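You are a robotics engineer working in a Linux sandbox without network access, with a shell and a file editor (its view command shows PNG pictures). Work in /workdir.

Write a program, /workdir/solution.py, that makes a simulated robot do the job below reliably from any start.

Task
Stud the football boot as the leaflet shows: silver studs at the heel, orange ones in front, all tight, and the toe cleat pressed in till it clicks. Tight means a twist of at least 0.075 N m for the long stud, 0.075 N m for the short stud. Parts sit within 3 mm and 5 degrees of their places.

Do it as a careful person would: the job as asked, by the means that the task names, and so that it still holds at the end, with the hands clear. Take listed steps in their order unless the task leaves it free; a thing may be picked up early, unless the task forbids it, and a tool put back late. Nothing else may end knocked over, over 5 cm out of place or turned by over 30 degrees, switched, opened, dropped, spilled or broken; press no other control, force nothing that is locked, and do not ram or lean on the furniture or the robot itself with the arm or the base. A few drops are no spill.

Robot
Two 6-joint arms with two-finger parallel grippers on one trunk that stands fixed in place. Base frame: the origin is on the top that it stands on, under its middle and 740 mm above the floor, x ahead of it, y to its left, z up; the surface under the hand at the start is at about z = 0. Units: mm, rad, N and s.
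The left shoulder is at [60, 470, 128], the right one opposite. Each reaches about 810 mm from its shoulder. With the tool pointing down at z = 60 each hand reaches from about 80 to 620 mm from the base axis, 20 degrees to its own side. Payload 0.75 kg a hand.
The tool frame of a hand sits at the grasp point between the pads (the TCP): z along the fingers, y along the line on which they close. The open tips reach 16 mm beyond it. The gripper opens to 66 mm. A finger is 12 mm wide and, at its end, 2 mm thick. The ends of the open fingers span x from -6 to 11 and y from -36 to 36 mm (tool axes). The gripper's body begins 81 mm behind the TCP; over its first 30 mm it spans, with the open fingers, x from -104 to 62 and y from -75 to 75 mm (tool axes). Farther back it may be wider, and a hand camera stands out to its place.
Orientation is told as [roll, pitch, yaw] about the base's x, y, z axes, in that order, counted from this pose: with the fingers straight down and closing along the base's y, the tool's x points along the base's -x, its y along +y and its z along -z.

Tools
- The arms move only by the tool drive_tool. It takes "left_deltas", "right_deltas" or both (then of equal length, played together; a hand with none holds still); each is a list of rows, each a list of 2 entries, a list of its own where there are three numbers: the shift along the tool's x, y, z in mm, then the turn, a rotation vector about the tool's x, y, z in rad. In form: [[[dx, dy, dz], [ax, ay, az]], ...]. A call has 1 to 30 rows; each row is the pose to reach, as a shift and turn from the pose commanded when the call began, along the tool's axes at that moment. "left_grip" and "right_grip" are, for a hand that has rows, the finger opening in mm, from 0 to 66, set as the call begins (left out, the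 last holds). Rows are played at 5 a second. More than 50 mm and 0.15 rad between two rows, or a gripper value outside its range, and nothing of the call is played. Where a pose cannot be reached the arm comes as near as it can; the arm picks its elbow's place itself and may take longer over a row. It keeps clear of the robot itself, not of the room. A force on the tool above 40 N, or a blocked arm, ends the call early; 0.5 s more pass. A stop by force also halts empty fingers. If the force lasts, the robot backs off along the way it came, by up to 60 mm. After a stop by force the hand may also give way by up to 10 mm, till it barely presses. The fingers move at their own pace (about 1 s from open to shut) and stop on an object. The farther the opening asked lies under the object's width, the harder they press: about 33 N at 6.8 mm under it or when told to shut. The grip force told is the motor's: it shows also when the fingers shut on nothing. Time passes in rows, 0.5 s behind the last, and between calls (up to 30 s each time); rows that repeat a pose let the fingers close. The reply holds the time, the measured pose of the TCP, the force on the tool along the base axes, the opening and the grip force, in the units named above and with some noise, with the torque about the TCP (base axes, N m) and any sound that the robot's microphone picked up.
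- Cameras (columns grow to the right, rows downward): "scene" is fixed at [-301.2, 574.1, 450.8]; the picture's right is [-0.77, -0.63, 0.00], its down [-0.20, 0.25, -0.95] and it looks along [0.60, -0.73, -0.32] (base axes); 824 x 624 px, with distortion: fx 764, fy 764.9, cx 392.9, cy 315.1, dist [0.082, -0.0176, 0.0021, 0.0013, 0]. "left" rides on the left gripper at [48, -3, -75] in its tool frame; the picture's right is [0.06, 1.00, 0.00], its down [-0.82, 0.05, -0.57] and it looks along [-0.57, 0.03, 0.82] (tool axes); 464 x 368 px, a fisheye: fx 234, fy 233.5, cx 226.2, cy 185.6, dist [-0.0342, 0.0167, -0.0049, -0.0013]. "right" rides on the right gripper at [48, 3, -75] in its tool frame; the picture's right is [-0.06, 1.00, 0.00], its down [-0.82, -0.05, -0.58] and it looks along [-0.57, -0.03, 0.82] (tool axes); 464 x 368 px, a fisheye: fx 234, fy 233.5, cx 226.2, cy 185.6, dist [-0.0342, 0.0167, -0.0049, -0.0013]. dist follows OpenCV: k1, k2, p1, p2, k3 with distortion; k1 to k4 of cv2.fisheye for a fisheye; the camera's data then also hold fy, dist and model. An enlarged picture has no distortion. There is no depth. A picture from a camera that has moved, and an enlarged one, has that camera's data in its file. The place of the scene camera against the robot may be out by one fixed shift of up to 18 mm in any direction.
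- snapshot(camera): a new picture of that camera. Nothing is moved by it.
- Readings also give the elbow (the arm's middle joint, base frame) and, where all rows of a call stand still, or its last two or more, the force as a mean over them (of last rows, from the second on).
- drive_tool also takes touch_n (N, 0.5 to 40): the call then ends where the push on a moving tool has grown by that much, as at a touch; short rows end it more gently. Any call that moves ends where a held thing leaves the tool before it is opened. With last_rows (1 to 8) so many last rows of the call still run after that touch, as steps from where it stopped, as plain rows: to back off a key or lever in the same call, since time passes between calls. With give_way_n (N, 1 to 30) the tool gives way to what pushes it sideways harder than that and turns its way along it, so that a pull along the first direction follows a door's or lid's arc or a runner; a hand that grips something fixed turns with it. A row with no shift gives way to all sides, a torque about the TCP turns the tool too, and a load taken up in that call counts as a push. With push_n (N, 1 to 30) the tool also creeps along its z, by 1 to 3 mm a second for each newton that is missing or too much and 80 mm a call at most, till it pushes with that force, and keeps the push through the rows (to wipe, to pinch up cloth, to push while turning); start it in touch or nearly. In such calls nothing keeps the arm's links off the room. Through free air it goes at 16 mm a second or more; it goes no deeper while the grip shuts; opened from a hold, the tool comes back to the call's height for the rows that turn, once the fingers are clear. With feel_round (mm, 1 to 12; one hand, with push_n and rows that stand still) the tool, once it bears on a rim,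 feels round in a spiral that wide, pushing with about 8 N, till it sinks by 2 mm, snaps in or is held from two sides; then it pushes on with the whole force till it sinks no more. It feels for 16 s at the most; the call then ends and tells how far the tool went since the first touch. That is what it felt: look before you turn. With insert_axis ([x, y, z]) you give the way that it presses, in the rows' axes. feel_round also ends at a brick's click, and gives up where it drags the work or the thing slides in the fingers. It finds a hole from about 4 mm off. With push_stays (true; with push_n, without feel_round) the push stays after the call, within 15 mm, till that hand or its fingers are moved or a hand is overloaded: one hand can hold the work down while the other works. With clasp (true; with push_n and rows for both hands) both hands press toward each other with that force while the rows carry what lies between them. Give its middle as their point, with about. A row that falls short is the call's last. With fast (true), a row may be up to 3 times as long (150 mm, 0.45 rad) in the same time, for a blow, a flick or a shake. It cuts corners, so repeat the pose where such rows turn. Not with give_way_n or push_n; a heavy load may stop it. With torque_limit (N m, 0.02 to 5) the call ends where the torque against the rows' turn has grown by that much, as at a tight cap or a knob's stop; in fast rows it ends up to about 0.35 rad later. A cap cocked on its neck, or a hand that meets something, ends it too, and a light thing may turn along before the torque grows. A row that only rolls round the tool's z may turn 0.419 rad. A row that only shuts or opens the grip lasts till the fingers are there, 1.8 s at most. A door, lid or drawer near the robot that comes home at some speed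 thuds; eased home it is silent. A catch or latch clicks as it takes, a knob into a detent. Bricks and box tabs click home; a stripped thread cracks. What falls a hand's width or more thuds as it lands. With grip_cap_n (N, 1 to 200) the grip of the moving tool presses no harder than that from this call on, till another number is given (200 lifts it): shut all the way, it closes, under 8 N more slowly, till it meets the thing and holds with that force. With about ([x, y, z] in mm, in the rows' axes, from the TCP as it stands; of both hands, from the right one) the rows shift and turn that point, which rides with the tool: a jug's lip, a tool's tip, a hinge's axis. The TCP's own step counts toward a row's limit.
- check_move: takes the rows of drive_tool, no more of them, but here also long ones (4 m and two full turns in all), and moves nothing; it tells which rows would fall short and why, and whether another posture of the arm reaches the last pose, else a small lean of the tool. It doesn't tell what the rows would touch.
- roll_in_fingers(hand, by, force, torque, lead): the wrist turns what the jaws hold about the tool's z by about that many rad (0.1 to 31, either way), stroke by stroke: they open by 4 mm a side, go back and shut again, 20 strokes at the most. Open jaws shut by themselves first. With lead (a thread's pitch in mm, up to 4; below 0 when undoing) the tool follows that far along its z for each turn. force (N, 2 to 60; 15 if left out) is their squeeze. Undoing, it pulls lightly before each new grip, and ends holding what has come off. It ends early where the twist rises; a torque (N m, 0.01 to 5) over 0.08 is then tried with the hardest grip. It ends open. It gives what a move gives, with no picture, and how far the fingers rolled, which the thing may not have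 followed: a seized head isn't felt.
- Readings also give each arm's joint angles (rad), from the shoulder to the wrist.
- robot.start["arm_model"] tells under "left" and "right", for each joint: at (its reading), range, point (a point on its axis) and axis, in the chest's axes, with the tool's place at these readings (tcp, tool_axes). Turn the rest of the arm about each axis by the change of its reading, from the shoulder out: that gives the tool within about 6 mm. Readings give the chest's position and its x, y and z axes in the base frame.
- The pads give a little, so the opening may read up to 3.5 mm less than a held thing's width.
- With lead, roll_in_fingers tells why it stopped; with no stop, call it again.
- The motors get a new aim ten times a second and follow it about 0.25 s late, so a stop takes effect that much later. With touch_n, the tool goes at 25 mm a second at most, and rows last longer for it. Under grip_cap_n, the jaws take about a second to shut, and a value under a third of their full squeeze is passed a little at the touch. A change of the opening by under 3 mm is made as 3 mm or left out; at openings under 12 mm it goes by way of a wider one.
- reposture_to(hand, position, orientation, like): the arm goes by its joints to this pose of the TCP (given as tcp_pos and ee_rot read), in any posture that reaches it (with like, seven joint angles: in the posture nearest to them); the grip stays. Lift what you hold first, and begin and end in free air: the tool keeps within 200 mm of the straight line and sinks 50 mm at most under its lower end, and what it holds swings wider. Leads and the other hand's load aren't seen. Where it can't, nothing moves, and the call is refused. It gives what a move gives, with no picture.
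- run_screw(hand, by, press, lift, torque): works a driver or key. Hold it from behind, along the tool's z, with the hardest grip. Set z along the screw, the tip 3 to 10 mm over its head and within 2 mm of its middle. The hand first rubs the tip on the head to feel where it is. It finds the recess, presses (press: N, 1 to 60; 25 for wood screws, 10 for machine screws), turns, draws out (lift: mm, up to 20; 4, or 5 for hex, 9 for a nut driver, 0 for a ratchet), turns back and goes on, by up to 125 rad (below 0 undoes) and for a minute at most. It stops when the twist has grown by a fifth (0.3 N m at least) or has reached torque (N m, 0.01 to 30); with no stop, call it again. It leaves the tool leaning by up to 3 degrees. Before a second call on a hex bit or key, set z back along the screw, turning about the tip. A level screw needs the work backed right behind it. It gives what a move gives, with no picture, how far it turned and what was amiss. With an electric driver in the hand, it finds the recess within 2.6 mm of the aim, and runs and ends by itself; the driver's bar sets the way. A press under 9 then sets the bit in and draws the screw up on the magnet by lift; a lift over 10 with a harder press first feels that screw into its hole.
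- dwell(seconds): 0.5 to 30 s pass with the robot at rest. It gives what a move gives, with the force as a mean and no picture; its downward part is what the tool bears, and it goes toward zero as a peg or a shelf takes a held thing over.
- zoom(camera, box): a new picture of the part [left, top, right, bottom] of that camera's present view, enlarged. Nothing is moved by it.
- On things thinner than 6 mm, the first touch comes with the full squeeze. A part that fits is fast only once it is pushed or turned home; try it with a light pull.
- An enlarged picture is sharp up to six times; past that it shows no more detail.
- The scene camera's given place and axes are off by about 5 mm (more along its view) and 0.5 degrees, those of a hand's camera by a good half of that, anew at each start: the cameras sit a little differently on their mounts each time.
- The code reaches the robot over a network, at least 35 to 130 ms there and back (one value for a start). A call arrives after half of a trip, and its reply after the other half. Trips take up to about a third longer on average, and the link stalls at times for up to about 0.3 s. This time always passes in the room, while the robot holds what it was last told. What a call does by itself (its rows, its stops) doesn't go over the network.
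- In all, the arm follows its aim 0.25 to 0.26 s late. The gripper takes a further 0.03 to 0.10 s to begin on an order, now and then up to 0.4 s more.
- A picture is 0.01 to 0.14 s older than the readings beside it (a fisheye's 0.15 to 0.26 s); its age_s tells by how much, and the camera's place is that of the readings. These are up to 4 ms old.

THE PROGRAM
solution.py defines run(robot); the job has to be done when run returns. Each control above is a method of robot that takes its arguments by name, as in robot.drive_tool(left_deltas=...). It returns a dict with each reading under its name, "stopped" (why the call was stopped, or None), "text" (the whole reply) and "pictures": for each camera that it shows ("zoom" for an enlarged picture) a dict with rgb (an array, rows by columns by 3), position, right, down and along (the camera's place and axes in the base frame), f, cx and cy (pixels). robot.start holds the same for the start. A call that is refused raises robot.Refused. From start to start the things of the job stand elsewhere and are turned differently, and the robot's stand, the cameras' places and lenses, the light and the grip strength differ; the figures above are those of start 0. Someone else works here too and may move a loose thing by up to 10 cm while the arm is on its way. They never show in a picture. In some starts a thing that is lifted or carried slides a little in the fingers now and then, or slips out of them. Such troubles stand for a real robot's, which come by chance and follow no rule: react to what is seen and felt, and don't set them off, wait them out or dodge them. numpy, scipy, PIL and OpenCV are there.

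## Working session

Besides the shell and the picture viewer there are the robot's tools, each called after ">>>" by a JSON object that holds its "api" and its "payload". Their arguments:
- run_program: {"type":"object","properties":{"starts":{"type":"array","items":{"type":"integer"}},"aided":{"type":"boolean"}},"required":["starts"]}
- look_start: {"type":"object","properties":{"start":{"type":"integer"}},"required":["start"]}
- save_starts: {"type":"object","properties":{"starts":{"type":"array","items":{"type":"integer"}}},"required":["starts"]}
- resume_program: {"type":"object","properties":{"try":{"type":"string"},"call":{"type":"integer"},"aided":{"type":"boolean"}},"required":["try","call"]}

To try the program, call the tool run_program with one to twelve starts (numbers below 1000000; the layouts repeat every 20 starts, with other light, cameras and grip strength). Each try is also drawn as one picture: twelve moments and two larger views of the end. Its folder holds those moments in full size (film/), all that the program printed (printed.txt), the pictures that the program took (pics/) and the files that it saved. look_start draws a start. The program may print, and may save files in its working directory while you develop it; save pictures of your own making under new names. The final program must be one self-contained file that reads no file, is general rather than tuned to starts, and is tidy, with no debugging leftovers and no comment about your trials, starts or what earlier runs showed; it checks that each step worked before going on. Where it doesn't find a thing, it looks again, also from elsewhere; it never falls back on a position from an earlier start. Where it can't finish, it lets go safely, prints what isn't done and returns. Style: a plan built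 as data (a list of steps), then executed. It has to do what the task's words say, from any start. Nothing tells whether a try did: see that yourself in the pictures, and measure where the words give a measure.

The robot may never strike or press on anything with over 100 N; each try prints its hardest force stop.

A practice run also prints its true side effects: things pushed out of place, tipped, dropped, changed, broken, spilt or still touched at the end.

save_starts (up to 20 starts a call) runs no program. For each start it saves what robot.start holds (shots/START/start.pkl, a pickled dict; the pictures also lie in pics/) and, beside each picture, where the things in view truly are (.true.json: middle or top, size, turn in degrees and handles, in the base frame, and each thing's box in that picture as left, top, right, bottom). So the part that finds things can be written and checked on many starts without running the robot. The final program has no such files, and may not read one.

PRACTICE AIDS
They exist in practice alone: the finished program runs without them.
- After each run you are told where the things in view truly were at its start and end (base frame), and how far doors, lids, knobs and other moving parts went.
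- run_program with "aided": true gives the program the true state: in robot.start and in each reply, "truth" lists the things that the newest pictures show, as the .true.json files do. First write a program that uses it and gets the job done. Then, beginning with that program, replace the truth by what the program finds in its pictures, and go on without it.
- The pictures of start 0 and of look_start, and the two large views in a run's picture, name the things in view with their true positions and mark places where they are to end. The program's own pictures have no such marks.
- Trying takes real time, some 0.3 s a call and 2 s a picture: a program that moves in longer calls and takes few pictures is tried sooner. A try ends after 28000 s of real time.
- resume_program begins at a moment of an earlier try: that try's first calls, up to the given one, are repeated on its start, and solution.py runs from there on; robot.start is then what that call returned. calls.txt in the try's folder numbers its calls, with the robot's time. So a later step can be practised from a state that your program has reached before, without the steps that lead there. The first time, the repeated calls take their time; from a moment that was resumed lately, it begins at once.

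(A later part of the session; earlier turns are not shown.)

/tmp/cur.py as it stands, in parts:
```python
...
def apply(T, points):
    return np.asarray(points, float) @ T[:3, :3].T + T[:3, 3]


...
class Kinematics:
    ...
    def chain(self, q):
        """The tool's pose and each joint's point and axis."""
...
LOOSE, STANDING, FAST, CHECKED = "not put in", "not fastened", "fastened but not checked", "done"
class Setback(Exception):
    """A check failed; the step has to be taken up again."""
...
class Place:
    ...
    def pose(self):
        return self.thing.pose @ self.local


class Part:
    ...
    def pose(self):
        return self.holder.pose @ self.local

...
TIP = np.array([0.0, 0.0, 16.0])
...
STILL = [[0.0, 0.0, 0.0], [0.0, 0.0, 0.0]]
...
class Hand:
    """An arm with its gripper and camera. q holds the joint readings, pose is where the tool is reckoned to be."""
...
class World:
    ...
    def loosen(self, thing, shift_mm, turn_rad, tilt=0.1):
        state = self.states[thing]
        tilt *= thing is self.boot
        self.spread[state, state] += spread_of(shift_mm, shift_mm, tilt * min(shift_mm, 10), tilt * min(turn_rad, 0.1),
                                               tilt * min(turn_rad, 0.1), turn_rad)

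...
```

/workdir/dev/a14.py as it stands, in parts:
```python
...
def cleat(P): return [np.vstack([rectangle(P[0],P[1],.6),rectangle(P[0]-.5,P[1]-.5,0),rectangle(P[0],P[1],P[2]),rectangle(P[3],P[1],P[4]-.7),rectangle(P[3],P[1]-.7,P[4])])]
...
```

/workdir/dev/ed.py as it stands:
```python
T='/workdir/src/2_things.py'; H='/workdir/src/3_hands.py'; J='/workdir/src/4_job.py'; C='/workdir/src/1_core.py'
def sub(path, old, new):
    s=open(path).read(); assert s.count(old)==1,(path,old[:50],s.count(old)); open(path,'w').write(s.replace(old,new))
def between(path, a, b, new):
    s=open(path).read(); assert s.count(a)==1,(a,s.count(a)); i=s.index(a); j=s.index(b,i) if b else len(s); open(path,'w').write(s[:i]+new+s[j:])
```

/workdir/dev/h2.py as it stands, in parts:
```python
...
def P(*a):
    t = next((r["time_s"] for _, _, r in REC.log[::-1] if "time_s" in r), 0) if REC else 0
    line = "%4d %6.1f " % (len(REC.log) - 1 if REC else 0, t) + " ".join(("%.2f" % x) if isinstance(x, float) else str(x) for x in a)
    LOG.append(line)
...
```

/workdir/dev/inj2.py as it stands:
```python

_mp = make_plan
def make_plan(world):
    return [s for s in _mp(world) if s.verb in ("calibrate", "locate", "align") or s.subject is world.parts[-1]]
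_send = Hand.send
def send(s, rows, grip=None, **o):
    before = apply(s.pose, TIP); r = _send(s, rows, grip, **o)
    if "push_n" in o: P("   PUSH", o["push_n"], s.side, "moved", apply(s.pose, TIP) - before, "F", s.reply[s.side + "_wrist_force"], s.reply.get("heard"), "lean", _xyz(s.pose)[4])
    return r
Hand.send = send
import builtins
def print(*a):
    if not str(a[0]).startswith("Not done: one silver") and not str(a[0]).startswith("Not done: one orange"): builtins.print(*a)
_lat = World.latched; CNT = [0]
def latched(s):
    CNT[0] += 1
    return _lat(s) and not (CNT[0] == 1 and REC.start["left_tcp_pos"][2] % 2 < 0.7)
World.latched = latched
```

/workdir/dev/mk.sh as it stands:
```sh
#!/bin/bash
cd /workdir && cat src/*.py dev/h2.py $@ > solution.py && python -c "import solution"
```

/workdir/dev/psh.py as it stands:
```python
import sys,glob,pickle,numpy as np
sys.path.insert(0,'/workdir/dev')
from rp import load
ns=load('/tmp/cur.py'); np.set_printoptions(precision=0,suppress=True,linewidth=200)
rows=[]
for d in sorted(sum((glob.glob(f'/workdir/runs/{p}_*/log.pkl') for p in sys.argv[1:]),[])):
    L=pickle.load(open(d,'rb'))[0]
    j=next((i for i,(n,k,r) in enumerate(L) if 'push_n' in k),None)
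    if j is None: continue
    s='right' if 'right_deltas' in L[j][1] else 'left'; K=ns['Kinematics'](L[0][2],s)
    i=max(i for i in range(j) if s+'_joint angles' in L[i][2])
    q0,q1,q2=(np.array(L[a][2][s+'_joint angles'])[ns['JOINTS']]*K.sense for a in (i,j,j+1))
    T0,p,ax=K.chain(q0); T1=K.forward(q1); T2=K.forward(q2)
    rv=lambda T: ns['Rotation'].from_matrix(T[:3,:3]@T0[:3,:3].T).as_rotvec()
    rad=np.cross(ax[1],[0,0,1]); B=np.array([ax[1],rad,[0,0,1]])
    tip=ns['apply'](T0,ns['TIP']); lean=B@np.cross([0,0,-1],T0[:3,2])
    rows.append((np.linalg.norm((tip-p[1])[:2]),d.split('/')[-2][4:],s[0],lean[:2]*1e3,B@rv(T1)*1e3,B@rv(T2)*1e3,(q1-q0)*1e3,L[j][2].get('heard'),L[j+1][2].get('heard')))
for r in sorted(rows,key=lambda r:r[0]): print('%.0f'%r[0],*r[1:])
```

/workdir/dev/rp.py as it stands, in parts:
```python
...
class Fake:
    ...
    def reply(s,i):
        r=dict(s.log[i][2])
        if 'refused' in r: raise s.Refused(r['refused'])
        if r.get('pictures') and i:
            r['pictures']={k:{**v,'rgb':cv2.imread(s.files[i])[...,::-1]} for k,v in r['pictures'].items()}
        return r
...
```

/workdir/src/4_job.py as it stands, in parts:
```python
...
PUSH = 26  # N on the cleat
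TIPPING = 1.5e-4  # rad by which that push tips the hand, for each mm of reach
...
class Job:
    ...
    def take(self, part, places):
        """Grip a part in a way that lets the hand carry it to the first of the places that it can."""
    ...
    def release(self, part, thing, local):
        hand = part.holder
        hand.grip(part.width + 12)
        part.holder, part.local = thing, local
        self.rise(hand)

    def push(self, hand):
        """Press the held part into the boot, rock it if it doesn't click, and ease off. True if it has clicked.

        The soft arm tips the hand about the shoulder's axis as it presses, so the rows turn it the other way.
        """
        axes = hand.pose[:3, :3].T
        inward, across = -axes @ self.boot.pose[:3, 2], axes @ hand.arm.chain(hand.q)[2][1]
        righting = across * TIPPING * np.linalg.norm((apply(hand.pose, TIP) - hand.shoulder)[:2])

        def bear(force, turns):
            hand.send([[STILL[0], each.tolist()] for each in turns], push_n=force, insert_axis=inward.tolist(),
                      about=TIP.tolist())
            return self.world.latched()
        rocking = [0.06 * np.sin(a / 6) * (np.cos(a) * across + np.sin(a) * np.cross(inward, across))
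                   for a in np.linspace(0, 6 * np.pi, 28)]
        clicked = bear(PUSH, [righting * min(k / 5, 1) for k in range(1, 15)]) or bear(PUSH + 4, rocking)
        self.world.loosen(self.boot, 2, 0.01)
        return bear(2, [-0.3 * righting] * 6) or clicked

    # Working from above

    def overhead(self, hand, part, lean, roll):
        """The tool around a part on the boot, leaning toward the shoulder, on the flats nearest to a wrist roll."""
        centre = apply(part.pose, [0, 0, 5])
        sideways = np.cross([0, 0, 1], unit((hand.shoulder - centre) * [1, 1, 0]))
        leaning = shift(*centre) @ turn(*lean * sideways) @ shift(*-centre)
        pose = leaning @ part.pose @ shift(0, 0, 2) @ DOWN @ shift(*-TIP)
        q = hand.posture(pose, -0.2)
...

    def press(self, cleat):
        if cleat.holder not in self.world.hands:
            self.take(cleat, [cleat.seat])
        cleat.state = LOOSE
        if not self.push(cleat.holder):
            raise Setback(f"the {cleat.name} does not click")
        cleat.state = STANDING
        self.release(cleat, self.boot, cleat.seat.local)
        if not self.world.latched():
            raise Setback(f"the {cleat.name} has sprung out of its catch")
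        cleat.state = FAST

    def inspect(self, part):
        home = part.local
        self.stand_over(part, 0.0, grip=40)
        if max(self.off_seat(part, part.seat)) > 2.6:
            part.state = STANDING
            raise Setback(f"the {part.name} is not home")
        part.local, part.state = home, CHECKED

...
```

```bash
cd /workdir && for s in 48 74 27 30 35 39 26 31; do echo == $s; grep -h "PUSH\|SETBACK\|drive:" runs/033_start$s/log.txt | grep -v "drive: heard" | cut -c1-150 ; done; python dev/psh.py 033
```

```text
== 48
  53   78.1    PUSH 26 right moved [ 1.88  2.5  -2.65] F [6.0, 4.6, 32.2] snap lean 9.66
  54   80.1    PUSH 2 right moved [-1.11 -1.44  0.95] F [1.0, 1.2, 9.6] None lean 9.10
== 74
  58   89.2    PUSH 26 right moved [ 2.08  2.91 -3.36] F [6.3, 9.7, 32.3] snap lean 16.19
  59   92.3    drive: stopped in row 13 (right hand): the force on the tool passed its limit at 43 N (the readings are from after the stop)
  59   92.3    PUSH 30 right moved [-1.04 -1.26 -1.01] F [-8.9, -12.3, -7.3] None lean 16.57
  60   94.1    PUSH 2 right moved [ 0.86  1.39 -0.5 ] F [-2.0, -3.1, -0.5] None lean 17.83
== 27
  46   71.8    PUSH 26 right moved [-0.06  0.01 -3.12] F [5.9, -0.9, 31.1] snap lean 21.94
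  47   73.6    PUSH 2 right moved [-0.12 -0.02  0.28] F [-7.7, -7.3, 3.4] None lean 21.67
== 30
  58   87.6    PUSH 26 right moved [-0.03  0.47 -3.21] F [0.6, 3.2, 30.9] snap lean 15.97
  59   89.3    PUSH 2 right moved [-0.05 -0.04 -0.08] F [-3.1, -5.7, 7.7] None lean 15.35
== 35
  52   80.5    PUSH 26 right moved [-0.08 -0.38 -2.1 ] F [-1.6, -0.8, 27.9] snap lean 8.84
  53   83.6    drive: stopped in row 13 (right hand): the force on the tool passed its limit at 42 N (the readings are from after the stop)
  53   83.6    PUSH 30 right moved [-0.22  0.91 -3.01] F [-5.1, -7.0, -8.0] None lean 9.27
  54   85.3    PUSH 2 right moved [ 0.01 -0.2   0.06] F [-0.5, 0.2, -1.5] None lean 10.18
== 39
  49   83.8    PUSH 26 right moved [ 0.16  0.61 -1.59] F [1.6, 7.2, 29.0] snap lean 7.80
  50   85.6    PUSH 2 right moved [ 0.    0.01 -0.01] F [-2.1, -5.4, 4.1] None lean 6.96
== 26
  53   84.8    PUSH 26 right moved [ 0.73 -0.09 -1.54] F [7.8, 10.3, 36.1] snap lean 1.09
  54   86.6    PUSH 2 right moved [-0.17 -0.17 -0.23] F [-5.3, -6.3, 5.9] None lean 0.71
== 31
  51   82.0    PUSH 26 right moved [ 0.1   0.79 -2.41] F [-0.4, -3.3, 30.3] snap lean 1.98
  52   85.2    drive: stopped in row 13 (right hand): the force on the tool passed its limit at 48 N (the readings are from after the stop)
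  52   85.2    PUSH 30 right moved [-0.08  0.3  -0.25] F [-0.4, -1.1, -0.4] None lean 0.58
  53   87.0    PUSH 2 right moved [0.03 0.42 0.14] F [0.1, 4.8, 4.1] pop lean 1.38
388 start31 r [-39. -34.] [-5.  0.  0.] [16. 24. -2.] [  0.   0.   9.   0. -14.   0.] snap None
523 start26 r [ 29. -40.] [-14.  -0.  -1.] [11.  0. -1.] [ -2. -20.  40.   0. -34.   0.] snap None
529 start39 r [ -52. -109.] [-18.   4.   0.] [-1.  4. -0.] [ -1. -19.  38.   4. -37.   3.] snap None
542 start35 r [-129.   28.] [-3.  0. -0.] [-2. 24.  5.] [  0.  -5.  16.   0. -14.   0.] snap None
560 start48 r [-191.   95.] [-8.  0. -3.] [2. 2. 2.] [  0.   4.   5.   0. -17.   1.] snap None
570 start27 r [-178.  362.] [-0. 10. -5.] [15.  9.  3.] [ -3.  -5.  22.  10. -17.  -4.] snap None
574 start74 r [-219.   98.] [-13.   6.   1.] [-10.  27.   6.] [ -1.   0.  15.   7. -28.  -4.] snap None
593 start30 r [-301. -100.] [ 4.  0. -0.] [16.  1.  0.] [ 0.  7. -5.  0.  2.  0.] snap None
```

```bash
cd /workdir && grep "heard" runs/033_start31/log.txt; PYTHONPATH=dev python - <<'E'
from ed import *
sub(J,'0.06 * np.sin(a / 6)','0.03 * np.sin(a / 6)')
sub(J,'bear(PUSH + 4, rocking)','bear(PUSH, rocking)')
E
dev/mk.sh dev/inj2.py; grep -B3 -A3 "heard: thud" runs/*/log.txt | cut -c1-170 | head -20; ls runs/028_start5834/film; grep -n "truly\|short stud" runs/028_start5834/printed.txt | head -3
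```

```text
  51   82.0    drive: heard: snap
  53   87.0    drive: heard: pop
  54   88.3    drive: heard: snap
runs/020_start2/log.txt- 299  422.6    measure orange stud share 0.74 step [ 0.02  0.02  0.01  0.31 -0.21 -0.03] local [   1.51   -0.28   23.96 -118.97   15.18] in tool [
runs/020_start2/log.txt- 299  422.6    off_seat [0.18 3.71]
runs/020_start2/log.txt- 300  424.2    grip (28.0,) q7 -0.68 F [-3.5, -6.5, -3.3] T [0.15, 0.0, -0.06] gap 27.80 0.00
runs/020_start2/log.txt: 301  426.3    drive: heard: thud
runs/020_start2/log.txt- 301  426.3 SCREW orange stud
runs/020_start2/log.txt- 304  438.1    track l boot True share 0.98 n 318 step [-0.8  -0.15  0.29] pose [264.95  71.02 163.31 -95.05   0.11]
runs/020_start2/log.txt- 306  439.7    track l boot True share 0.98 n 307 step [0.27 0.15 0.01] pose [264.94  71.01 163.3  -95.04   0.12]
--
runs/022_start107/log.txt- 710 1119.4    measure toe cleat share 0.90 step [-0.02 -0.05  0.13 -0.36  0.03 -0.03] local [ 1.4  -0.1  20.82 89.83 13.35] in tool [ 1.4  -0.1
runs/022_start107/log.txt- 710 1119.4    off_seat [0.93 1.47]
runs/022_start107/log.txt- 711 1123.2    push False q7 -2.46 F [-0.3, 0.4, 31.4] T [-0.35, 0.06, -0.07] gap 23.80 30.20
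runs/022_start107/log.txt: 712 1124.4    drive: heard: thud
runs/022_start107/log.txt- 712 1124.4    grip (36.9,) q7 -2.46 F [2.4, 5.8, 25.4] T [-0.51, -0.11, -0.02] gap 36.30 0.00
runs/022_start107/log.txt- 714 1127.2    renew r [ -1.33   0.5    4.9   -7.55 -11.1   -1.25]
runs/022_start107/log.txt- 715 1129.4 PRESS toe cleat
00_0s.png
01_48s.png
02_98s.png
03_144s.png
04_203s.png
05_319s.png
06_448s.png
07_691s.png
08_813s.png
09_952s.png
10_1178s.png
11_1362s.png
```

>>> {"api": "run_program", "payload": {"starts": [74,31]}}

```text
start 74: the program ran to its end; ended at 117 s after 70 calls; force stops 1, the hardest at 40 N; side effects: none; picture: runs/034_start74/film.png
truly, at the start (base frame, mm): mounted football boot middle [258.0, 37.0, 85.0], turned -5.0 degrees; long stud middle [305.0, 190.0, 25.0], turned -90.0 degrees; long stud middle [245.0, 190.0, 25.0], turned -90.0 degrees; short stud middle [320.0, -230.0, 23.0], turned -90.0 degrees; short stud middle [265.0, -230.0, 23.0], turned -90.0 degrees; short stud middle [320.0, -285.0, 23.0], turned -90.0 degrees; short stud middle [265.0, -285.0, 23.0], turned -90.0 degrees; toe cleat middle [210.0, -257.0, 24.0], turned -90.0 degrees; stud kit board middle [275.0, -25.0, 10.0], turned -90.0 degrees; stud leaflet middle [570.0, -25.0, 133.0], turned -90.0 degrees
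truly, at the end (base frame, mm): mounted football boot middle [258.0, 37.0, 85.0], turned -5.0 degrees; long stud middle [305.0, 190.0, 25.0], turned -90.0 degrees; long stud middle [245.0, 190.0, 25.0], turned -90.0 degrees; short stud middle [320.0, -230.0, 23.0], turned -90.0 degrees; short stud middle [265.0, -230.0, 23.0], turned -90.0 degrees; short stud middle [320.0, -285.0, 23.0], turned -90.0 degrees; short stud middle [265.0, -285.0, 23.0], turned -90.0 degrees; toe cleat middle [368.0, 19.0, 165.0], turned 175.0 degrees
  70  116.7 END real 130.49

start 31: the program ran to its end; ended at 151 s after 97 calls; force stops 3, the hardest at 43 N; side effects: none; picture: runs/034_start31/film.png
truly, at the start (base frame, mm): mounted football boot middle [224.0, -97.0, 83.0], turned -179.0 degrees; long stud middle [301.0, 191.0, 25.0], turned -89.0 degrees; long stud middle [241.0, 191.0, 25.0], turned -89.0 degrees; short stud middle [321.0, -228.0, 23.0], turned -89.0 degrees; short stud middle [266.0, -229.0, 23.0], turned -89.0 degrees; short stud middle [322.0, -283.0, 23.0], turned -89.0 degrees; short stud middle [267.0, -284.0, 23.0], turned -89.0 degrees; toe cleat middle [212.0, -257.0, 24.0], turned -89.0 degrees; stud kit board middle [274.0, -24.0, 10.0], turned -89.0 degrees; stud leaflet middle [573.0, -44.0, 133.0], turned -89.0 degrees
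truly, at the end (base frame, mm): mounted football boot middle [224.0, -96.0, 83.0], turned -180.0 degrees; long stud middle [302.0, 192.0, 25.0], turned -89.0 degrees; long stud middle [242.0, 191.0, 25.0], turned -89.0 degrees; short stud middle [321.0, -228.0, 23.0], turned -89.0 degrees; short stud middle [266.0, -229.0, 23.0], turned -89.0 degrees; short stud middle [322.0, -283.0, 23.0], turned -89.0 degrees; short stud middle [267.0, -284.0, 23.0], turned -89.0 degrees; toe cleat middle [111.0, -90.0, 162.0], turned 1.0 degrees
press toe cleat: the toe cleat does not click
press toe cleat: the toe cleat does not click
  97  151.2 END real 196.85
```

```bash
cd /workdir && for s in 74 31; do echo == $s; grep -h "PUSH\|SETBACK\|drive:\|off_seat" runs/034_start$s/log.txt | cut -c1-150 ; done; awk '$1>=44 && $1<=58' runs/034_start31/log.txt | cut -c1-150
```

```text
== 74
  27   41.3    off_seat [ 299.21 -131.8 ]
  27   41.3    off_seat [ 299.21 -131.8 ]
  27   41.3    off_seat [ 297.76 -131.8 ]
  27   41.3    off_seat [ 297.76 -131.8 ]
  53   81.3    off_seat [0.37 8.53]
  56   83.7    off_seat [0.82 0.57]
  57   87.5    drive: heard: snap
  57   87.5    PUSH 26 right moved [ 2.03  3.14 -2.63] F [7.4, 7.6, 32.8] snap lean 16.16
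  58   90.7    drive: stopped in row 13 (right hand): the force on the tool passed its limit at 40 N (the readings are from after the stop)
  58   90.7    PUSH 26 right moved [-1.08 -1.45  0.36] F [-9.0, -12.0, -8.1] None lean 17.00
  59   92.5    PUSH 2 right moved [ 0.65  1.81 -0.25] F [-1.6, -0.8, 1.1] None lean 17.98
  68  109.5    off_seat [0.08 0.02]
== 31
  25   39.1    off_seat [ 171.29 -135.54]
  25   39.1    off_seat [ 171.29 -135.54]
  25   39.1    off_seat [ 164.73 -135.54]
  25   39.1    off_seat [ 164.73 -135.54]
  49   78.8    off_seat [0.11 7.22]
  52   81.3    off_seat [0.29 0.77]
  53   85.2    drive: heard: snap
  53   85.2    PUSH 26 right moved [ 0.23  1.13 -1.81] F [0.3, -4.2, 27.6] snap lean 0.83
  54   88.5    drive: heard: pop | stopped in row 14 (right hand): the force on the tool passed its limit at 43 N (the readings are from after the sto
  54   88.5    PUSH 26 right moved [-0.1  -0.46  0.83] F [0.4, -4.6, -4.2] pop lean 0.79
  55   90.4    PUSH 2 right moved [ 0.35  1.08 -0.23] F [-0.4, 0.0, 2.3] None lean 1.08
  55   90.4 !! SETBACK the toe cleat does not click
  65  102.6    off_seat [0.44 7.84]
  68  105.0    off_seat [0.48 2.5 ]
  69  109.1    PUSH 26 right moved [ 0.08  0.66 -3.4 ] F [-0.9, -5.4, 32.3] None lean 1.00
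  70  112.3    drive: stopped in row 14 (right hand): the force on the tool passed its limit at 43 N (the readings are from after the stop)
  70  112.3    PUSH 26 right moved [ 0.32 -0.2   1.63] F [-1.7, -5.3, -3.6] None lean 1.36
  71  114.2    PUSH 2 right moved [-0.08  1.18 -0.32] F [-0.2, 2.4, 4.1] None lean 1.61
  71  114.2 !! SETBACK the toe cleat does not click
  82  128.0    off_seat [0.45 7.36]
  85  130.5    off_seat [0.33 2.16]
  86  133.3    drive: heard: snap | stopped in row 9 (right hand): the force on the tool passed its limit at 41 N (the readings are from after the sto
  86  133.3    PUSH 26 right moved [-0.01  0.59 -3.01] F [-0.1, -1.0, -0.4] snap lean 1.14
  87  135.2    drive: heard: pop
  87  135.2    PUSH 2 right moved [0.16 0.42 0.13] F [0.6, 4.9, 3.6] pop lean 1.96
  88  136.4    drive: heard: snap
  95  143.8    off_seat [ 0.67 -0.68]
  44   72.9    measure toe cleat share 0.99 step [ 0.04 -0.02  0.03 -0.02 -0.13 -0.1 ] local [   2.06   -0.08   17.75 -179.71    0.84] in tool [ 2.06 
  45   72.9    track r boot True share 0.87 n 252 step [ 0.1  -0.57 -0.12] pose [ 220.14  -96.64  163.03 -178.56    0.86]
  47   77.2    trim r [0.87 0.37 0.73] sag [-0.33 19.22  4.6  -0.16 -0.46 -0.91] fr [1.22 1.   1.02 0.77 1.28 1.5 ]
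  48   78.8    trim r [-0.24 -0.29 -0.26] sag [-0.19 19.25  4.86 -0.08 -0.26 -0.52] fr [1.19 1.   1.01 0.77 1.3  1.43]
  48   78.8    settle r [-0.24 -0.29 -0.26]
  49   78.8    track r boot True share 0.81 n 236 step [0.17 0.1  0.59] pose [ 220.31  -96.57  162.94 -178.46    0.85]
  49   78.8    off_seat [0.11 7.22]
  50   81.3    trim r [ 0.11  0.27 -0.42] sag [-0.19 19.25  4.86 -0.08 -0.26 -0.52] fr [1.19 1.   1.01 0.77 1.3  1.43]
  51   81.3    track r boot True share 0.79 n 216 step [0.08 0.07 0.08] pose [ 220.34  -96.57  162.92 -178.46    0.85]
  52   81.3    measure toe cleat share 0.99 step [ 0.    0.01 -0.    0.06  0.01  0.01] local [   2.06   -0.08   17.75 -179.73    0.8 ] in tool [ 2.06 
  52   81.3    off_seat [0.29 0.77]
  52   81.3 PRESS toe cleat
  53   85.2    drive: heard: snap
  53   85.2    PUSH 26 right moved [ 0.23  1.13 -1.81] F [0.3, -4.2, 27.6] snap lean 0.83
  54   88.5    drive: heard: pop | stopped in row 14 (right hand): the force on the tool passed its limit at 43 N (the readings are from after the sto
  54   88.5    PUSH 26 right moved [-0.1  -0.46  0.83] F [0.4, -4.6, -4.2] pop lean 0.79
  55   90.4    PUSH 2 right moved [ 0.35  1.08 -0.23] F [-0.4, 0.0, 2.3] None lean 1.08
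  55   90.4 !! SETBACK the toe cleat does not click
  55   90.4 RECOVER
  57   93.8    renew r [-0.38  0.27  0.82 -2.    0.   -0.  ]
  57   93.8    renew r [-0.38  0.27  0.82 -2.    0.   -0.  ]
  57   93.8 INSERT toe cleat
  57   93.8 LODGE toe cleat 
  57   93.8    renew r [-0.38  0.27  0.82 -2.    0.   -0.  ]
  57   93.8    renew r [-0.38  0.27  0.82 -2.    0.   -0.  ]
```

```bash
cd /workdir && PYTHONPATH=dev python - <<'E'
from ed import *
between(J,'''    def push(self, hand):''','''    # Working from above''','''    def push(self, hand):
        """Press the held part into the boot, feel round for the catch if it doesn't click, and ease off.

        The soft arm tips the hand about the shoulder's axis as it presses, so the rows turn it the other way.
        """
        axes = hand.pose[:3, :3].T
        reach = np.linalg.norm((apply(hand.pose, TIP) - hand.shoulder)[:2])
        righting = axes @ hand.arm.chain(hand.q)[2][1] * TIPPING * reach

        def bear(force, shares, **options):
            hand.send([[STILL[0], (share * righting).tolist()] for share in shares], push_n=force,
                      insert_axis=(-axes @ self.boot.pose[:3, 2]).tolist(), about=TIP.tolist(), **options)
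        bear(PUSH, np.minimum(np.arange(1, 15) / 5, 1))
        if not self.world.latched():
            bear(2, [0] * 6)
            bear(PUSH, [0] * 14, feel_round=3)
        bear(2, [0 if hand.reply["stopped"] else -0.3] * 6)
        self.world.loosen(self.boot, 2, 0.01)

''')
between(J,'''    def press(self, cleat):''','''    def inspect(self, part):''','''    def press(self, cleat):
        if cleat.holder not in self.world.hands:
            self.take(cleat, [cleat.seat])
        self.push(cleat.holder)
        self.release(cleat, self.boot, cleat.seat.local)
        if not self.world.latched():
            cleat.state = LOOSE if len(self.setbacks) % 2 else STANDING
            raise Setback(f"the {cleat.name} has not clicked home")
        cleat.state = FAST

''')
s=open('/workdir/dev/inj2.py').read(); s=s[:s.index('_lat =')]
open('/workdir/dev/inj2.py','w').write(s)
open('/workdir/dev/inj3.py','w').write('''
_s2 = Hand.send; WEAK = [4]
def send(s, rows, grip=None, **o):
    if o.get("push_n", 0) > 20 and WEAK[0]: WEAK[0] -= 1; o["push_n"] = 3; P("INJECT weak")
    return _s2(s, rows, grip, **o)
Hand.send = send
''')
E
dev/mk.sh dev/inj2.py dev/inj3.py
```

```text
(no output)
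```

>>> {"api": "run_program", "payload": {"starts": [74,31,28]}}

```text
start 74: the program ran to its end; ended at 216 s after 116 calls; force stops 0; side effects: none; picture: runs/035_start74/film.png
truly, at the start (base frame, mm): mounted football boot middle [258.0, 37.0, 85.0], turned -5.0 degrees; long stud middle [305.0, 190.0, 25.0], turned -90.0 degrees; long stud middle [245.0, 190.0, 25.0], turned -90.0 degrees; short stud middle [320.0, -230.0, 23.0], turned -90.0 degrees; short stud middle [265.0, -230.0, 23.0], turned -90.0 degrees; short stud middle [320.0, -285.0, 23.0], turned -90.0 degrees; short stud middle [265.0, -285.0, 23.0], turned -90.0 degrees; toe cleat middle [210.0, -257.0, 24.0], turned -90.0 degrees; stud kit board middle [275.0, -25.0, 10.0], turned -90.0 degrees; stud leaflet middle [570.0, -25.0, 133.0], turned -90.0 degrees
truly, at the end (base frame, mm): mounted football boot middle [259.0, 35.0, 85.0], turned -5.0 degrees; long stud middle [305.0, 190.0, 25.0], turned -90.0 degrees; long stud middle [245.0, 190.0, 25.0], turned -90.0 degrees; short stud middle [320.0, -230.0, 23.0], turned -90.0 degrees; short stud middle [265.0, -230.0, 23.0], turned -90.0 degrees; short stud middle [320.0, -285.0, 23.0], turned -90.0 degrees; short stud middle [265.0, -285.0, 23.0], turned -90.0 degrees; toe cleat middle [368.0, 17.0, 165.0], turned 175.0 degrees
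press toe cleat: the toe cleat has not clicked home
press toe cleat: the toe cleat has not clicked home
 116  216.4 END real 306.07

start 31: the program ran to its end; ended at 205 s after 111 calls; force stops 0; side effects: none; picture: runs/035_start31/film.png
truly, at the start (base frame, mm): mounted football boot middle [224.0, -97.0, 83.0], turned -179.0 degrees; long stud middle [301.0, 191.0, 25.0], turned -89.0 degrees; long stud middle [241.0, 191.0, 25.0], turned -89.0 degrees; short stud middle [321.0, -228.0, 23.0], turned -89.0 degrees; short stud middle [266.0, -229.0, 23.0], turned -89.0 degrees; short stud middle [322.0, -283.0, 23.0], turned -89.0 degrees; short stud middle [267.0, -284.0, 23.0], turned -89.0 degrees; toe cleat middle [212.0, -257.0, 24.0], turned -89.0 degrees; stud kit board middle [274.0, -24.0, 10.0], turned -89.0 degrees; stud leaflet middle [573.0, -44.0, 133.0], turned -89.0 degrees
truly, at the end (base frame, mm): mounted football boot middle [223.0, -98.0, 83.0], turned -178.0 degrees; long stud middle [301.0, 191.0, 25.0], turned -89.0 degrees; long stud middle [241.0, 191.0, 25.0], turned -89.0 degrees; short stud middle [321.0, -228.0, 23.0], turned -89.0 degrees; short stud middle [266.0, -229.0, 23.0], turned -89.0 degrees; short stud middle [322.0, -283.0, 23.0], turned -89.0 degrees; short stud middle [267.0, -284.0, 23.0], turned -89.0 degrees; toe cleat middle [111.0, -95.0, 162.0], turned 1.0 degrees
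press toe cleat: the toe cleat has not clicked home
press toe cleat: the toe cleat has not clicked home
 111  205.2 END real 283.75

start 28: the program ran to its end; ended at 222 s after 120 calls; force stops 0; side effects: none; picture: runs/035_start28/film.png
truly, at the start (base frame, mm): mounted football boot middle [302.0, 1.0, 85.0], turned -13.0 degrees; long stud middle [355.0, 190.0, 25.0], turned -90.0 degrees; long stud middle [295.0, 190.0, 25.0], turned -90.0 degrees; short stud middle [370.0, -230.0, 23.0], turned -90.0 degrees; short stud middle [315.0, -230.0, 23.0], turned -90.0 degrees; short stud middle [370.0, -285.0, 23.0], turned -90.0 degrees; short stud middle [315.0, -285.0, 23.0], turned -90.0 degrees; toe cleat middle [260.0, -257.0, 24.0], turned -90.0 degrees; stud kit board middle [325.0, -25.0, 10.0], turned -90.0 degrees; stud leaflet middle [620.0, -25.0, 133.0], turned -90.0 degrees
truly, at the end (base frame, mm): mounted football boot middle [303.0, 1.0, 85.0], turned -13.0 degrees; long stud middle [355.0, 190.0, 25.0], turned -90.0 degrees; long stud middle [295.0, 190.0, 25.0], turned -90.0 degrees; short stud middle [370.0, -230.0, 23.0], turned -90.0 degrees; short stud middle [315.0, -230.0, 23.0], turned -90.0 degrees; short stud middle [370.0, -285.0, 23.0], turned -90.0 degrees; short stud middle [315.0, -285.0, 23.0], turned -90.0 degrees; toe cleat middle [410.0, -30.0, 164.0], turned 167.0 degrees
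press toe cleat: the toe cleat has not clicked home
press toe cleat: the toe cleat has not clicked home
 120  221.8 END real 303.02
```

```bash
cd /workdir && for s in 74 31 28; do echo == $s; grep -h "PUSH 26\|heard" runs/035_start$s/log.txt | cut -c1-130 ; done; dev/mk.sh
```

```text
== 74
 105  195.0    drive: heard: snap
 105  195.0    PUSH 26 left moved [ 1.12  2.64 -3.49] F [3.4, 2.1, 30.4] snap lean 15.45
== 31
 100  184.2    drive: heard: snap
 100  184.2    PUSH 26 right moved [ 0.18  1.05 -3.01] F [0.1, -3.0, 33.3] snap lean 1.09
== 28
 108  197.4    drive: heard: snap
 108  197.4    PUSH 26 right moved [ 2.04  3.09 -4.54] F [2.6, 0.5, 31.6] snap lean 17.16
```

>>> {"api": "run_program", "payload": {"starts": [7008,7114,7211,7307,7410,7502,7600,7703,7805,7916]}}

```text
start 7008: the program ran to its end; ended at 1269 s after 741 calls; force stops 0; side effects: none; picture: runs/036_start7008/film.png
truly, at the start (base frame, mm): mounted football boot middle [302.0, 1.0, 85.0], turned -13.0 degrees; long stud middle [355.0, 190.0, 25.0], turned -90.0 degrees; long stud middle [295.0, 190.0, 25.0], turned -90.0 degrees; short stud middle [370.0, -230.0, 23.0], turned -90.0 degrees; short stud middle [315.0, -230.0, 23.0], turned -90.0 degrees; short stud middle [370.0, -285.0, 23.0], turned -90.0 degrees; short stud middle [315.0, -285.0, 23.0], turned -90.0 degrees; toe cleat middle [260.0, -257.0, 24.0], turned -90.0 degrees; stud kit board middle [325.0, -25.0, 10.0], turned -90.0 degrees; stud leaflet middle [620.0, -25.0, 133.0], turned -90.0 degrees
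truly, at the end (base frame, mm): mounted football boot middle [302.0, -1.0, 85.0], turned -12.0 degrees; long stud middle [212.0, 39.0, 168.0], turned -13.0 degrees; long stud middle [203.0, -3.0, 167.0], turned -118.0 degrees; short stud middle [316.0, -37.0, 165.0], turned 167.0 degrees; short stud middle [364.0, -51.0, 166.0], turned 17.0 degrees; short stud middle [329.0, 23.0, 167.0], turned -133.0 degrees; short stud middle [377.0, 10.0, 167.0], turned -27.0 degrees; toe cleat middle [409.0, -32.0, 165.0], turned 168.0 degrees
 741 1268.8 END real 1692.71

start 7114: the program ran to its end; ended at 1288 s after 767 calls; force stops 0; side effects: none; picture: runs/036_start7114/film.png
truly, at the start (base frame, mm): mounted football boot middle [258.0, 37.0, 85.0], turned -5.0 degrees; long stud middle [305.0, 190.0, 25.0], turned -90.0 degrees; long stud middle [245.0, 190.0, 25.0], turned -90.0 degrees; short stud middle [320.0, -230.0, 23.0], turned -90.0 degrees; short stud middle [265.0, -230.0, 23.0], turned -90.0 degrees; short stud middle [320.0, -285.0, 23.0], turned -90.0 degrees; short stud middle [265.0, -285.0, 23.0], turned -90.0 degrees; toe cleat middle [210.0, -257.0, 24.0], turned -90.0 degrees; stud kit board middle [275.0, -25.0, 10.0], turned -90.0 degrees; stud leaflet middle [570.0, -25.0, 133.0], turned -90.0 degrees
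truly, at the end (base frame, mm): mounted football boot middle [258.0, 37.0, 84.0], turned -5.0 degrees; long stud middle [163.0, 67.0, 166.0], turned -6.0 degrees; long stud middle [159.0, 25.0, 166.0], turned -95.0 degrees; short stud middle [276.0, 4.0, 165.0], turned -156.0 degrees; short stud middle [325.0, -4.0, 166.0], turned 99.0 degrees; short stud middle [282.0, 66.0, 165.0], turned -81.0 degrees; short stud middle [331.0, 58.0, 166.0], turned -126.0 degrees; toe cleat middle [368.0, 21.0, 164.0], turned 175.0 degrees
insert orange stud: the orange stud has not gone into its place
 767 1287.7 END real 1755.41

start 7211: the program ran to its end; ended at 1217 s after 730 calls; force stops 0; side effects: none; picture: runs/036_start7211/film.png
truly, at the start (base frame, mm): mounted football boot middle [224.0, -97.0, 83.0], turned -179.0 degrees; long stud middle [301.0, 191.0, 25.0], turned -89.0 degrees; long stud middle [241.0, 191.0, 25.0], turned -89.0 degrees; short stud middle [321.0, -228.0, 23.0], turned -89.0 degrees; short stud middle [266.0, -229.0, 23.0], turned -89.0 degrees; short stud middle [322.0, -283.0, 23.0], turned -89.0 degrees; short stud middle [267.0, -284.0, 23.0], turned -89.0 degrees; toe cleat middle [212.0, -257.0, 24.0], turned -89.0 degrees; stud kit board middle [274.0, -24.0, 10.0], turned -89.0 degrees; stud leaflet middle [573.0, -44.0, 133.0], turned -89.0 degrees
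truly, at the end (base frame, mm): mounted football boot middle [221.0, -97.0, 83.0], turned -179.0 degrees; long stud middle [316.0, -75.0, 168.0], turned -150.0 degrees; long stud middle [316.0, -117.0, 168.0], turned 165.0 degrees; short stud middle [149.0, -126.0, 164.0], turned 58.0 degrees; short stud middle [198.0, -128.0, 164.0], turned 15.0 degrees; short stud middle [148.0, -64.0, 164.0], turned 136.0 degrees; short stud middle [197.0, -66.0, 164.0], turned 150.0 degrees; toe cleat middle [108.0, -92.0, 162.0], turned 1.0 degrees
 730 1216.3 END real 1650.05

start 7307: the program ran to its end; ended at 1281 s after 749 calls; force stops 0; side effects: none; picture: runs/036_start7307/film.png
truly, at the start (base frame, mm): mounted football boot middle [307.0, -52.0, 85.0], turned 18.0 degrees; long stud middle [355.0, 240.0, 25.0], turned -90.0 degrees; long stud middle [295.0, 240.0, 25.0], turned -90.0 degrees; short stud middle [370.0, -180.0, 23.0], turned -90.0 degrees; short stud middle [315.0, -180.0, 23.0], turned -90.0 degrees; short stud middle [370.0, -235.0, 23.0], turned -90.0 degrees; short stud middle [315.0, -235.0, 23.0], turned -90.0 degrees; toe cleat middle [260.0, -207.0, 24.0], turned -90.0 degrees; stud kit board middle [325.0, 25.0, 10.0], turned -90.0 degrees; stud leaflet middle [619.0, 40.0, 133.0], turned -90.0 degrees
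truly, at the end (base frame, mm): mounted football boot middle [308.0, -51.0, 85.0], turned 18.0 degrees; long stud middle [210.0, -61.0, 168.0], turned 137.0 degrees; long stud middle [222.0, -101.0, 168.0], turned -13.0 degrees; short stud middle [338.0, -74.0, 166.0], turned 137.0 degrees; short stud middle [386.0, -62.0, 166.0], turned 152.0 degrees; short stud middle [319.0, -15.0, 166.0], turned -12.0 degrees; short stud middle [367.0, -3.0, 166.0], turned -133.0 degrees; toe cleat middle [415.0, -23.0, 164.0], turned -162.0 degrees
 749 1280.7 END real 1726.49

start 7410: the program ran to its end; ended at 1405 s after 791 calls; force stops 0; side effects: none; picture: runs/036_start7410/film.png
truly, at the start (base frame, mm): mounted football boot middle [268.0, -46.0, 85.0], turned 52.0 degrees; long stud middle [305.0, 190.0, 25.0], turned -90.0 degrees; long stud middle [245.0, 190.0, 25.0], turned -90.0 degrees; short stud middle [320.0, -230.0, 23.0], turned -90.0 degrees; short stud middle [265.0, -230.0, 23.0], turned -90.0 degrees; short stud middle [320.0, -285.0, 23.0], turned -90.0 degrees; short stud middle [265.0, -285.0, 23.0], turned -90.0 degrees; toe cleat middle [210.0, -258.0, 24.0], turned -90.0 degrees; stud kit board middle [275.0, -25.0, 10.0], turned -90.0 degrees; stud leaflet middle [574.0, -39.0, 133.0], turned -90.0 degrees
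truly, at the end (base frame, mm): mounted football boot middle [268.0, -44.0, 85.0], turned 52.0 degrees; long stud middle [192.0, -107.0, 168.0], turned 172.0 degrees; long stud middle [225.0, -133.0, 168.0], turned -9.0 degrees; short stud middle [306.0, -46.0, 166.0], turned -128.0 degrees; short stud middle [257.0, -8.0, 166.0], turned -83.0 degrees; short stud middle [339.0, -9.0, 166.0], turned -97.0 degrees; short stud middle [290.0, 29.0, 166.0], turned 96.0 degrees; toe cleat middle [342.0, 39.0, 164.0], turned -128.0 degrees
screw orange stud: the right hand does not get to its place
screw orange stud: the right hand does not get to its place
 791 1405.3 END real 1861.68

start 7502: the program ran to its end; ended at 1260 s after 743 calls; force stops 0; side effects: none; picture: runs/036_start7502/film.png
truly, at the start (base frame, mm): mounted football boot middle [259.0, 72.0, 85.0], turned -95.0 degrees; long stud middle [300.0, 243.0, 25.0], turned -89.0 degrees; long stud middle [240.0, 241.0, 25.0], turned -89.0 degrees; short stud middle [323.0, -177.0, 23.0], turned -89.0 degrees; short stud middle [268.0, -178.0, 23.0], turned -89.0 degrees; short stud middle [324.0, -232.0, 23.0], turned -89.0 degrees; short stud middle [269.0, -233.0, 23.0], turned -89.0 degrees; toe cleat middle [214.0, -207.0, 24.0], turned -89.0 degrees; stud kit board middle [274.0, 27.0, 10.0], turned -89.0 degrees; stud leaflet middle [570.0, 25.0, 133.0], turned -90.0 degrees
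truly, at the end (base frame, mm): mounted football boot middle [260.0, 72.0, 85.0], turned -95.0 degrees; long stud middle [248.0, 169.0, 168.0], turned 69.0 degrees; long stud middle [289.0, 165.0, 168.0], turned 99.0 degrees; short stud middle [219.0, 3.0, 166.0], turned 144.0 degrees; short stud middle [281.0, -2.0, 166.0], turned -21.0 degrees; short stud middle [227.0, 52.0, 166.0], turned -140.0 degrees; short stud middle [289.0, 47.0, 166.0], turned -95.0 degrees; toe cleat middle [244.0, -39.0, 164.0], turned -95.0 degrees
 743 1259.9 END real 1710.03

start 7600: the program ran to its end; ended at 1275 s after 729 calls; force stops 0; side effects: none; picture: runs/036_start7600/film.png
truly, at the start (base frame, mm): mounted football boot middle [220.0, 5.0, 85.0], turned -65.0 degrees; long stud middle [255.0, 240.0, 25.0], turned -90.0 degrees; long stud middle [195.0, 240.0, 25.0], turned -90.0 degrees; short stud middle [270.0, -180.0, 23.0], turned -90.0 degrees; short stud middle [215.0, -180.0, 23.0], turned -90.0 degrees; short stud middle [270.0, -235.0, 23.0], turned -90.0 degrees; short stud middle [215.0, -235.0, 23.0], turned -90.0 degrees; toe cleat middle [160.0, -207.0, 24.0], turned -90.0 degrees; stud kit board middle [225.0, 25.0, 10.0], turned -90.0 degrees; stud leaflet middle [520.0, 25.0, 133.0], turned -90.0 degrees
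truly, at the end (base frame, mm): mounted football boot middle [221.0, 7.0, 85.0], turned -65.0 degrees; long stud middle [200.0, 103.0, 168.0], turned -50.0 degrees; long stud middle [161.0, 85.0, 168.0], turned -171.0 degrees; short stud middle [220.0, -73.0, 166.0], turned 70.0 degrees; short stud middle [202.0, -26.0, 166.0], turned -6.0 degrees; short stud middle [276.0, -46.0, 166.0], turned -35.0 degrees; short stud middle [258.0, 0.0, 166.0], turned -66.0 degrees; toe cleat middle [262.0, -97.0, 164.0], turned -65.0 degrees
 729 1274.6 END real 1772.46

start 7703: the program ran to its end; ended at 1177 s after 722 calls; force stops 0; side effects: none; picture: runs/036_start7703/film.png
truly, at the start (base frame, mm): mounted football boot middle [212.0, -1.0, 85.0], turned -112.0 degrees; long stud middle [255.0, 190.0, 25.0], turned -90.0 degrees; long stud middle [195.0, 190.0, 25.0], turned -90.0 degrees; short stud middle [270.0, -230.0, 23.0], turned -90.0 degrees; short stud middle [215.0, -230.0, 23.0], turned -90.0 degrees; short stud middle [270.0, -285.0, 23.0], turned -90.0 degrees; short stud middle [215.0, -285.0, 23.0], turned -90.0 degrees; toe cleat middle [160.0, -257.0, 24.0], turned -90.0 degrees; stud kit board middle [225.0, -25.0, 10.0], turned -90.0 degrees; stud leaflet middle [520.0, -25.0, 133.0], turned -90.0 degrees
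truly, at the end (base frame, mm): mounted football boot middle [212.0, 0.0, 85.0], turned -112.0 degrees; long stud middle [229.0, 97.0, 168.0], turned 53.0 degrees; long stud middle [268.0, 81.0, 168.0], turned 82.0 degrees; short stud middle [211.0, -77.0, 166.0], turned 142.0 degrees; short stud middle [154.0, -54.0, 166.0], turned -22.0 degrees; short stud middle [233.0, -32.0, 166.0], turned -98.0 degrees; short stud middle [175.0, -9.0, 166.0], turned -143.0 degrees; toe cleat middle [165.0, -101.0, 164.0], turned -112.0 degrees
 722 1177.0 END real 1622.09

start 7805: the program ran to its end; ended at 1338 s after 750 calls; force stops 0; side effects: none; picture: runs/036_start7805/film.png
truly, at the start (base frame, mm): mounted football boot middle [194.0, 45.0, 85.0], turned 85.0 degrees; long stud middle [244.0, 227.0, 25.0], turned -88.0 degrees; long stud middle [184.0, 225.0, 25.0], turned -88.0 degrees; short stud middle [272.0, -193.0, 23.0], turned -88.0 degrees; short stud middle [217.0, -194.0, 23.0], turned -88.0 degrees; short stud middle [274.0, -247.0, 23.0], turned -88.0 degrees; short stud middle [219.0, -249.0, 23.0], turned -88.0 degrees; toe cleat middle [163.0, -223.0, 24.0], turned -88.0 degrees; stud kit board middle [221.0, 11.0, 10.0], turned -88.0 degrees; stud leaflet middle [520.0, 26.0, 133.0], turned -92.0 degrees
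truly, at the end (base frame, mm): mounted football boot middle [194.0, 46.0, 85.0], turned 85.0 degrees; long stud middle [165.0, -49.0, 168.0], turned -80.0 degrees; long stud middle [207.0, -52.0, 168.0], turned -81.0 degrees; short stud middle [165.0, 70.0, 166.0], turned -6.0 degrees; short stud middle [227.0, 65.0, 166.0], turned 129.0 degrees; short stud middle [172.0, 119.0, 166.0], turned -80.0 degrees; short stud middle [234.0, 114.0, 166.0], turned 145.0 degrees; toe cleat middle [210.0, 156.0, 164.0], turned -95.0 degrees
 750 1338.1 END real 1812.91

start 7916: the program ran to its end; ended at 1486 s after 804 calls; force stops 0; side effects: none; picture: runs/036_start7916/film.png
truly, at the start (base frame, mm): mounted football boot middle [219.0, 7.0, 85.0], turned 46.0 degrees; long stud middle [255.0, 190.0, 25.0], turned -90.0 degrees; long stud middle [195.0, 190.0, 25.0], turned -90.0 degrees; short stud middle [270.0, -230.0, 23.0], turned -90.0 degrees; short stud middle [215.0, -230.0, 23.0], turned -90.0 degrees; short stud middle [270.0, -285.0, 23.0], turned -90.0 degrees; short stud middle [215.0, -285.0, 23.0], turned -90.0 degrees; toe cleat middle [160.0, -257.0, 24.0], turned -90.0 degrees; stud kit board middle [225.0, -25.0, 10.0], turned -90.0 degrees; stud leaflet middle [520.0, -25.0, 133.0], turned -90.0 degrees
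truly, at the end (base frame, mm): mounted football boot middle [219.0, 9.0, 85.0], turned 47.0 degrees; long stud middle [137.0, -47.0, 168.0], turned -44.0 degrees; long stud middle [168.0, -76.0, 168.0], turned 167.0 degrees; short stud middle [256.0, 3.0, 166.0], turned -103.0 degrees; short stud middle [211.0, 46.0, 166.0], turned 166.0 degrees; short stud middle [293.0, 37.0, 166.0], turned -118.0 degrees; short stud middle [248.0, 80.0, 166.0], turned 4.0 degrees; toe cleat middle [300.0, 85.0, 164.0], turned -133.0 degrees
 804 1486.2 END real 1968.39
```

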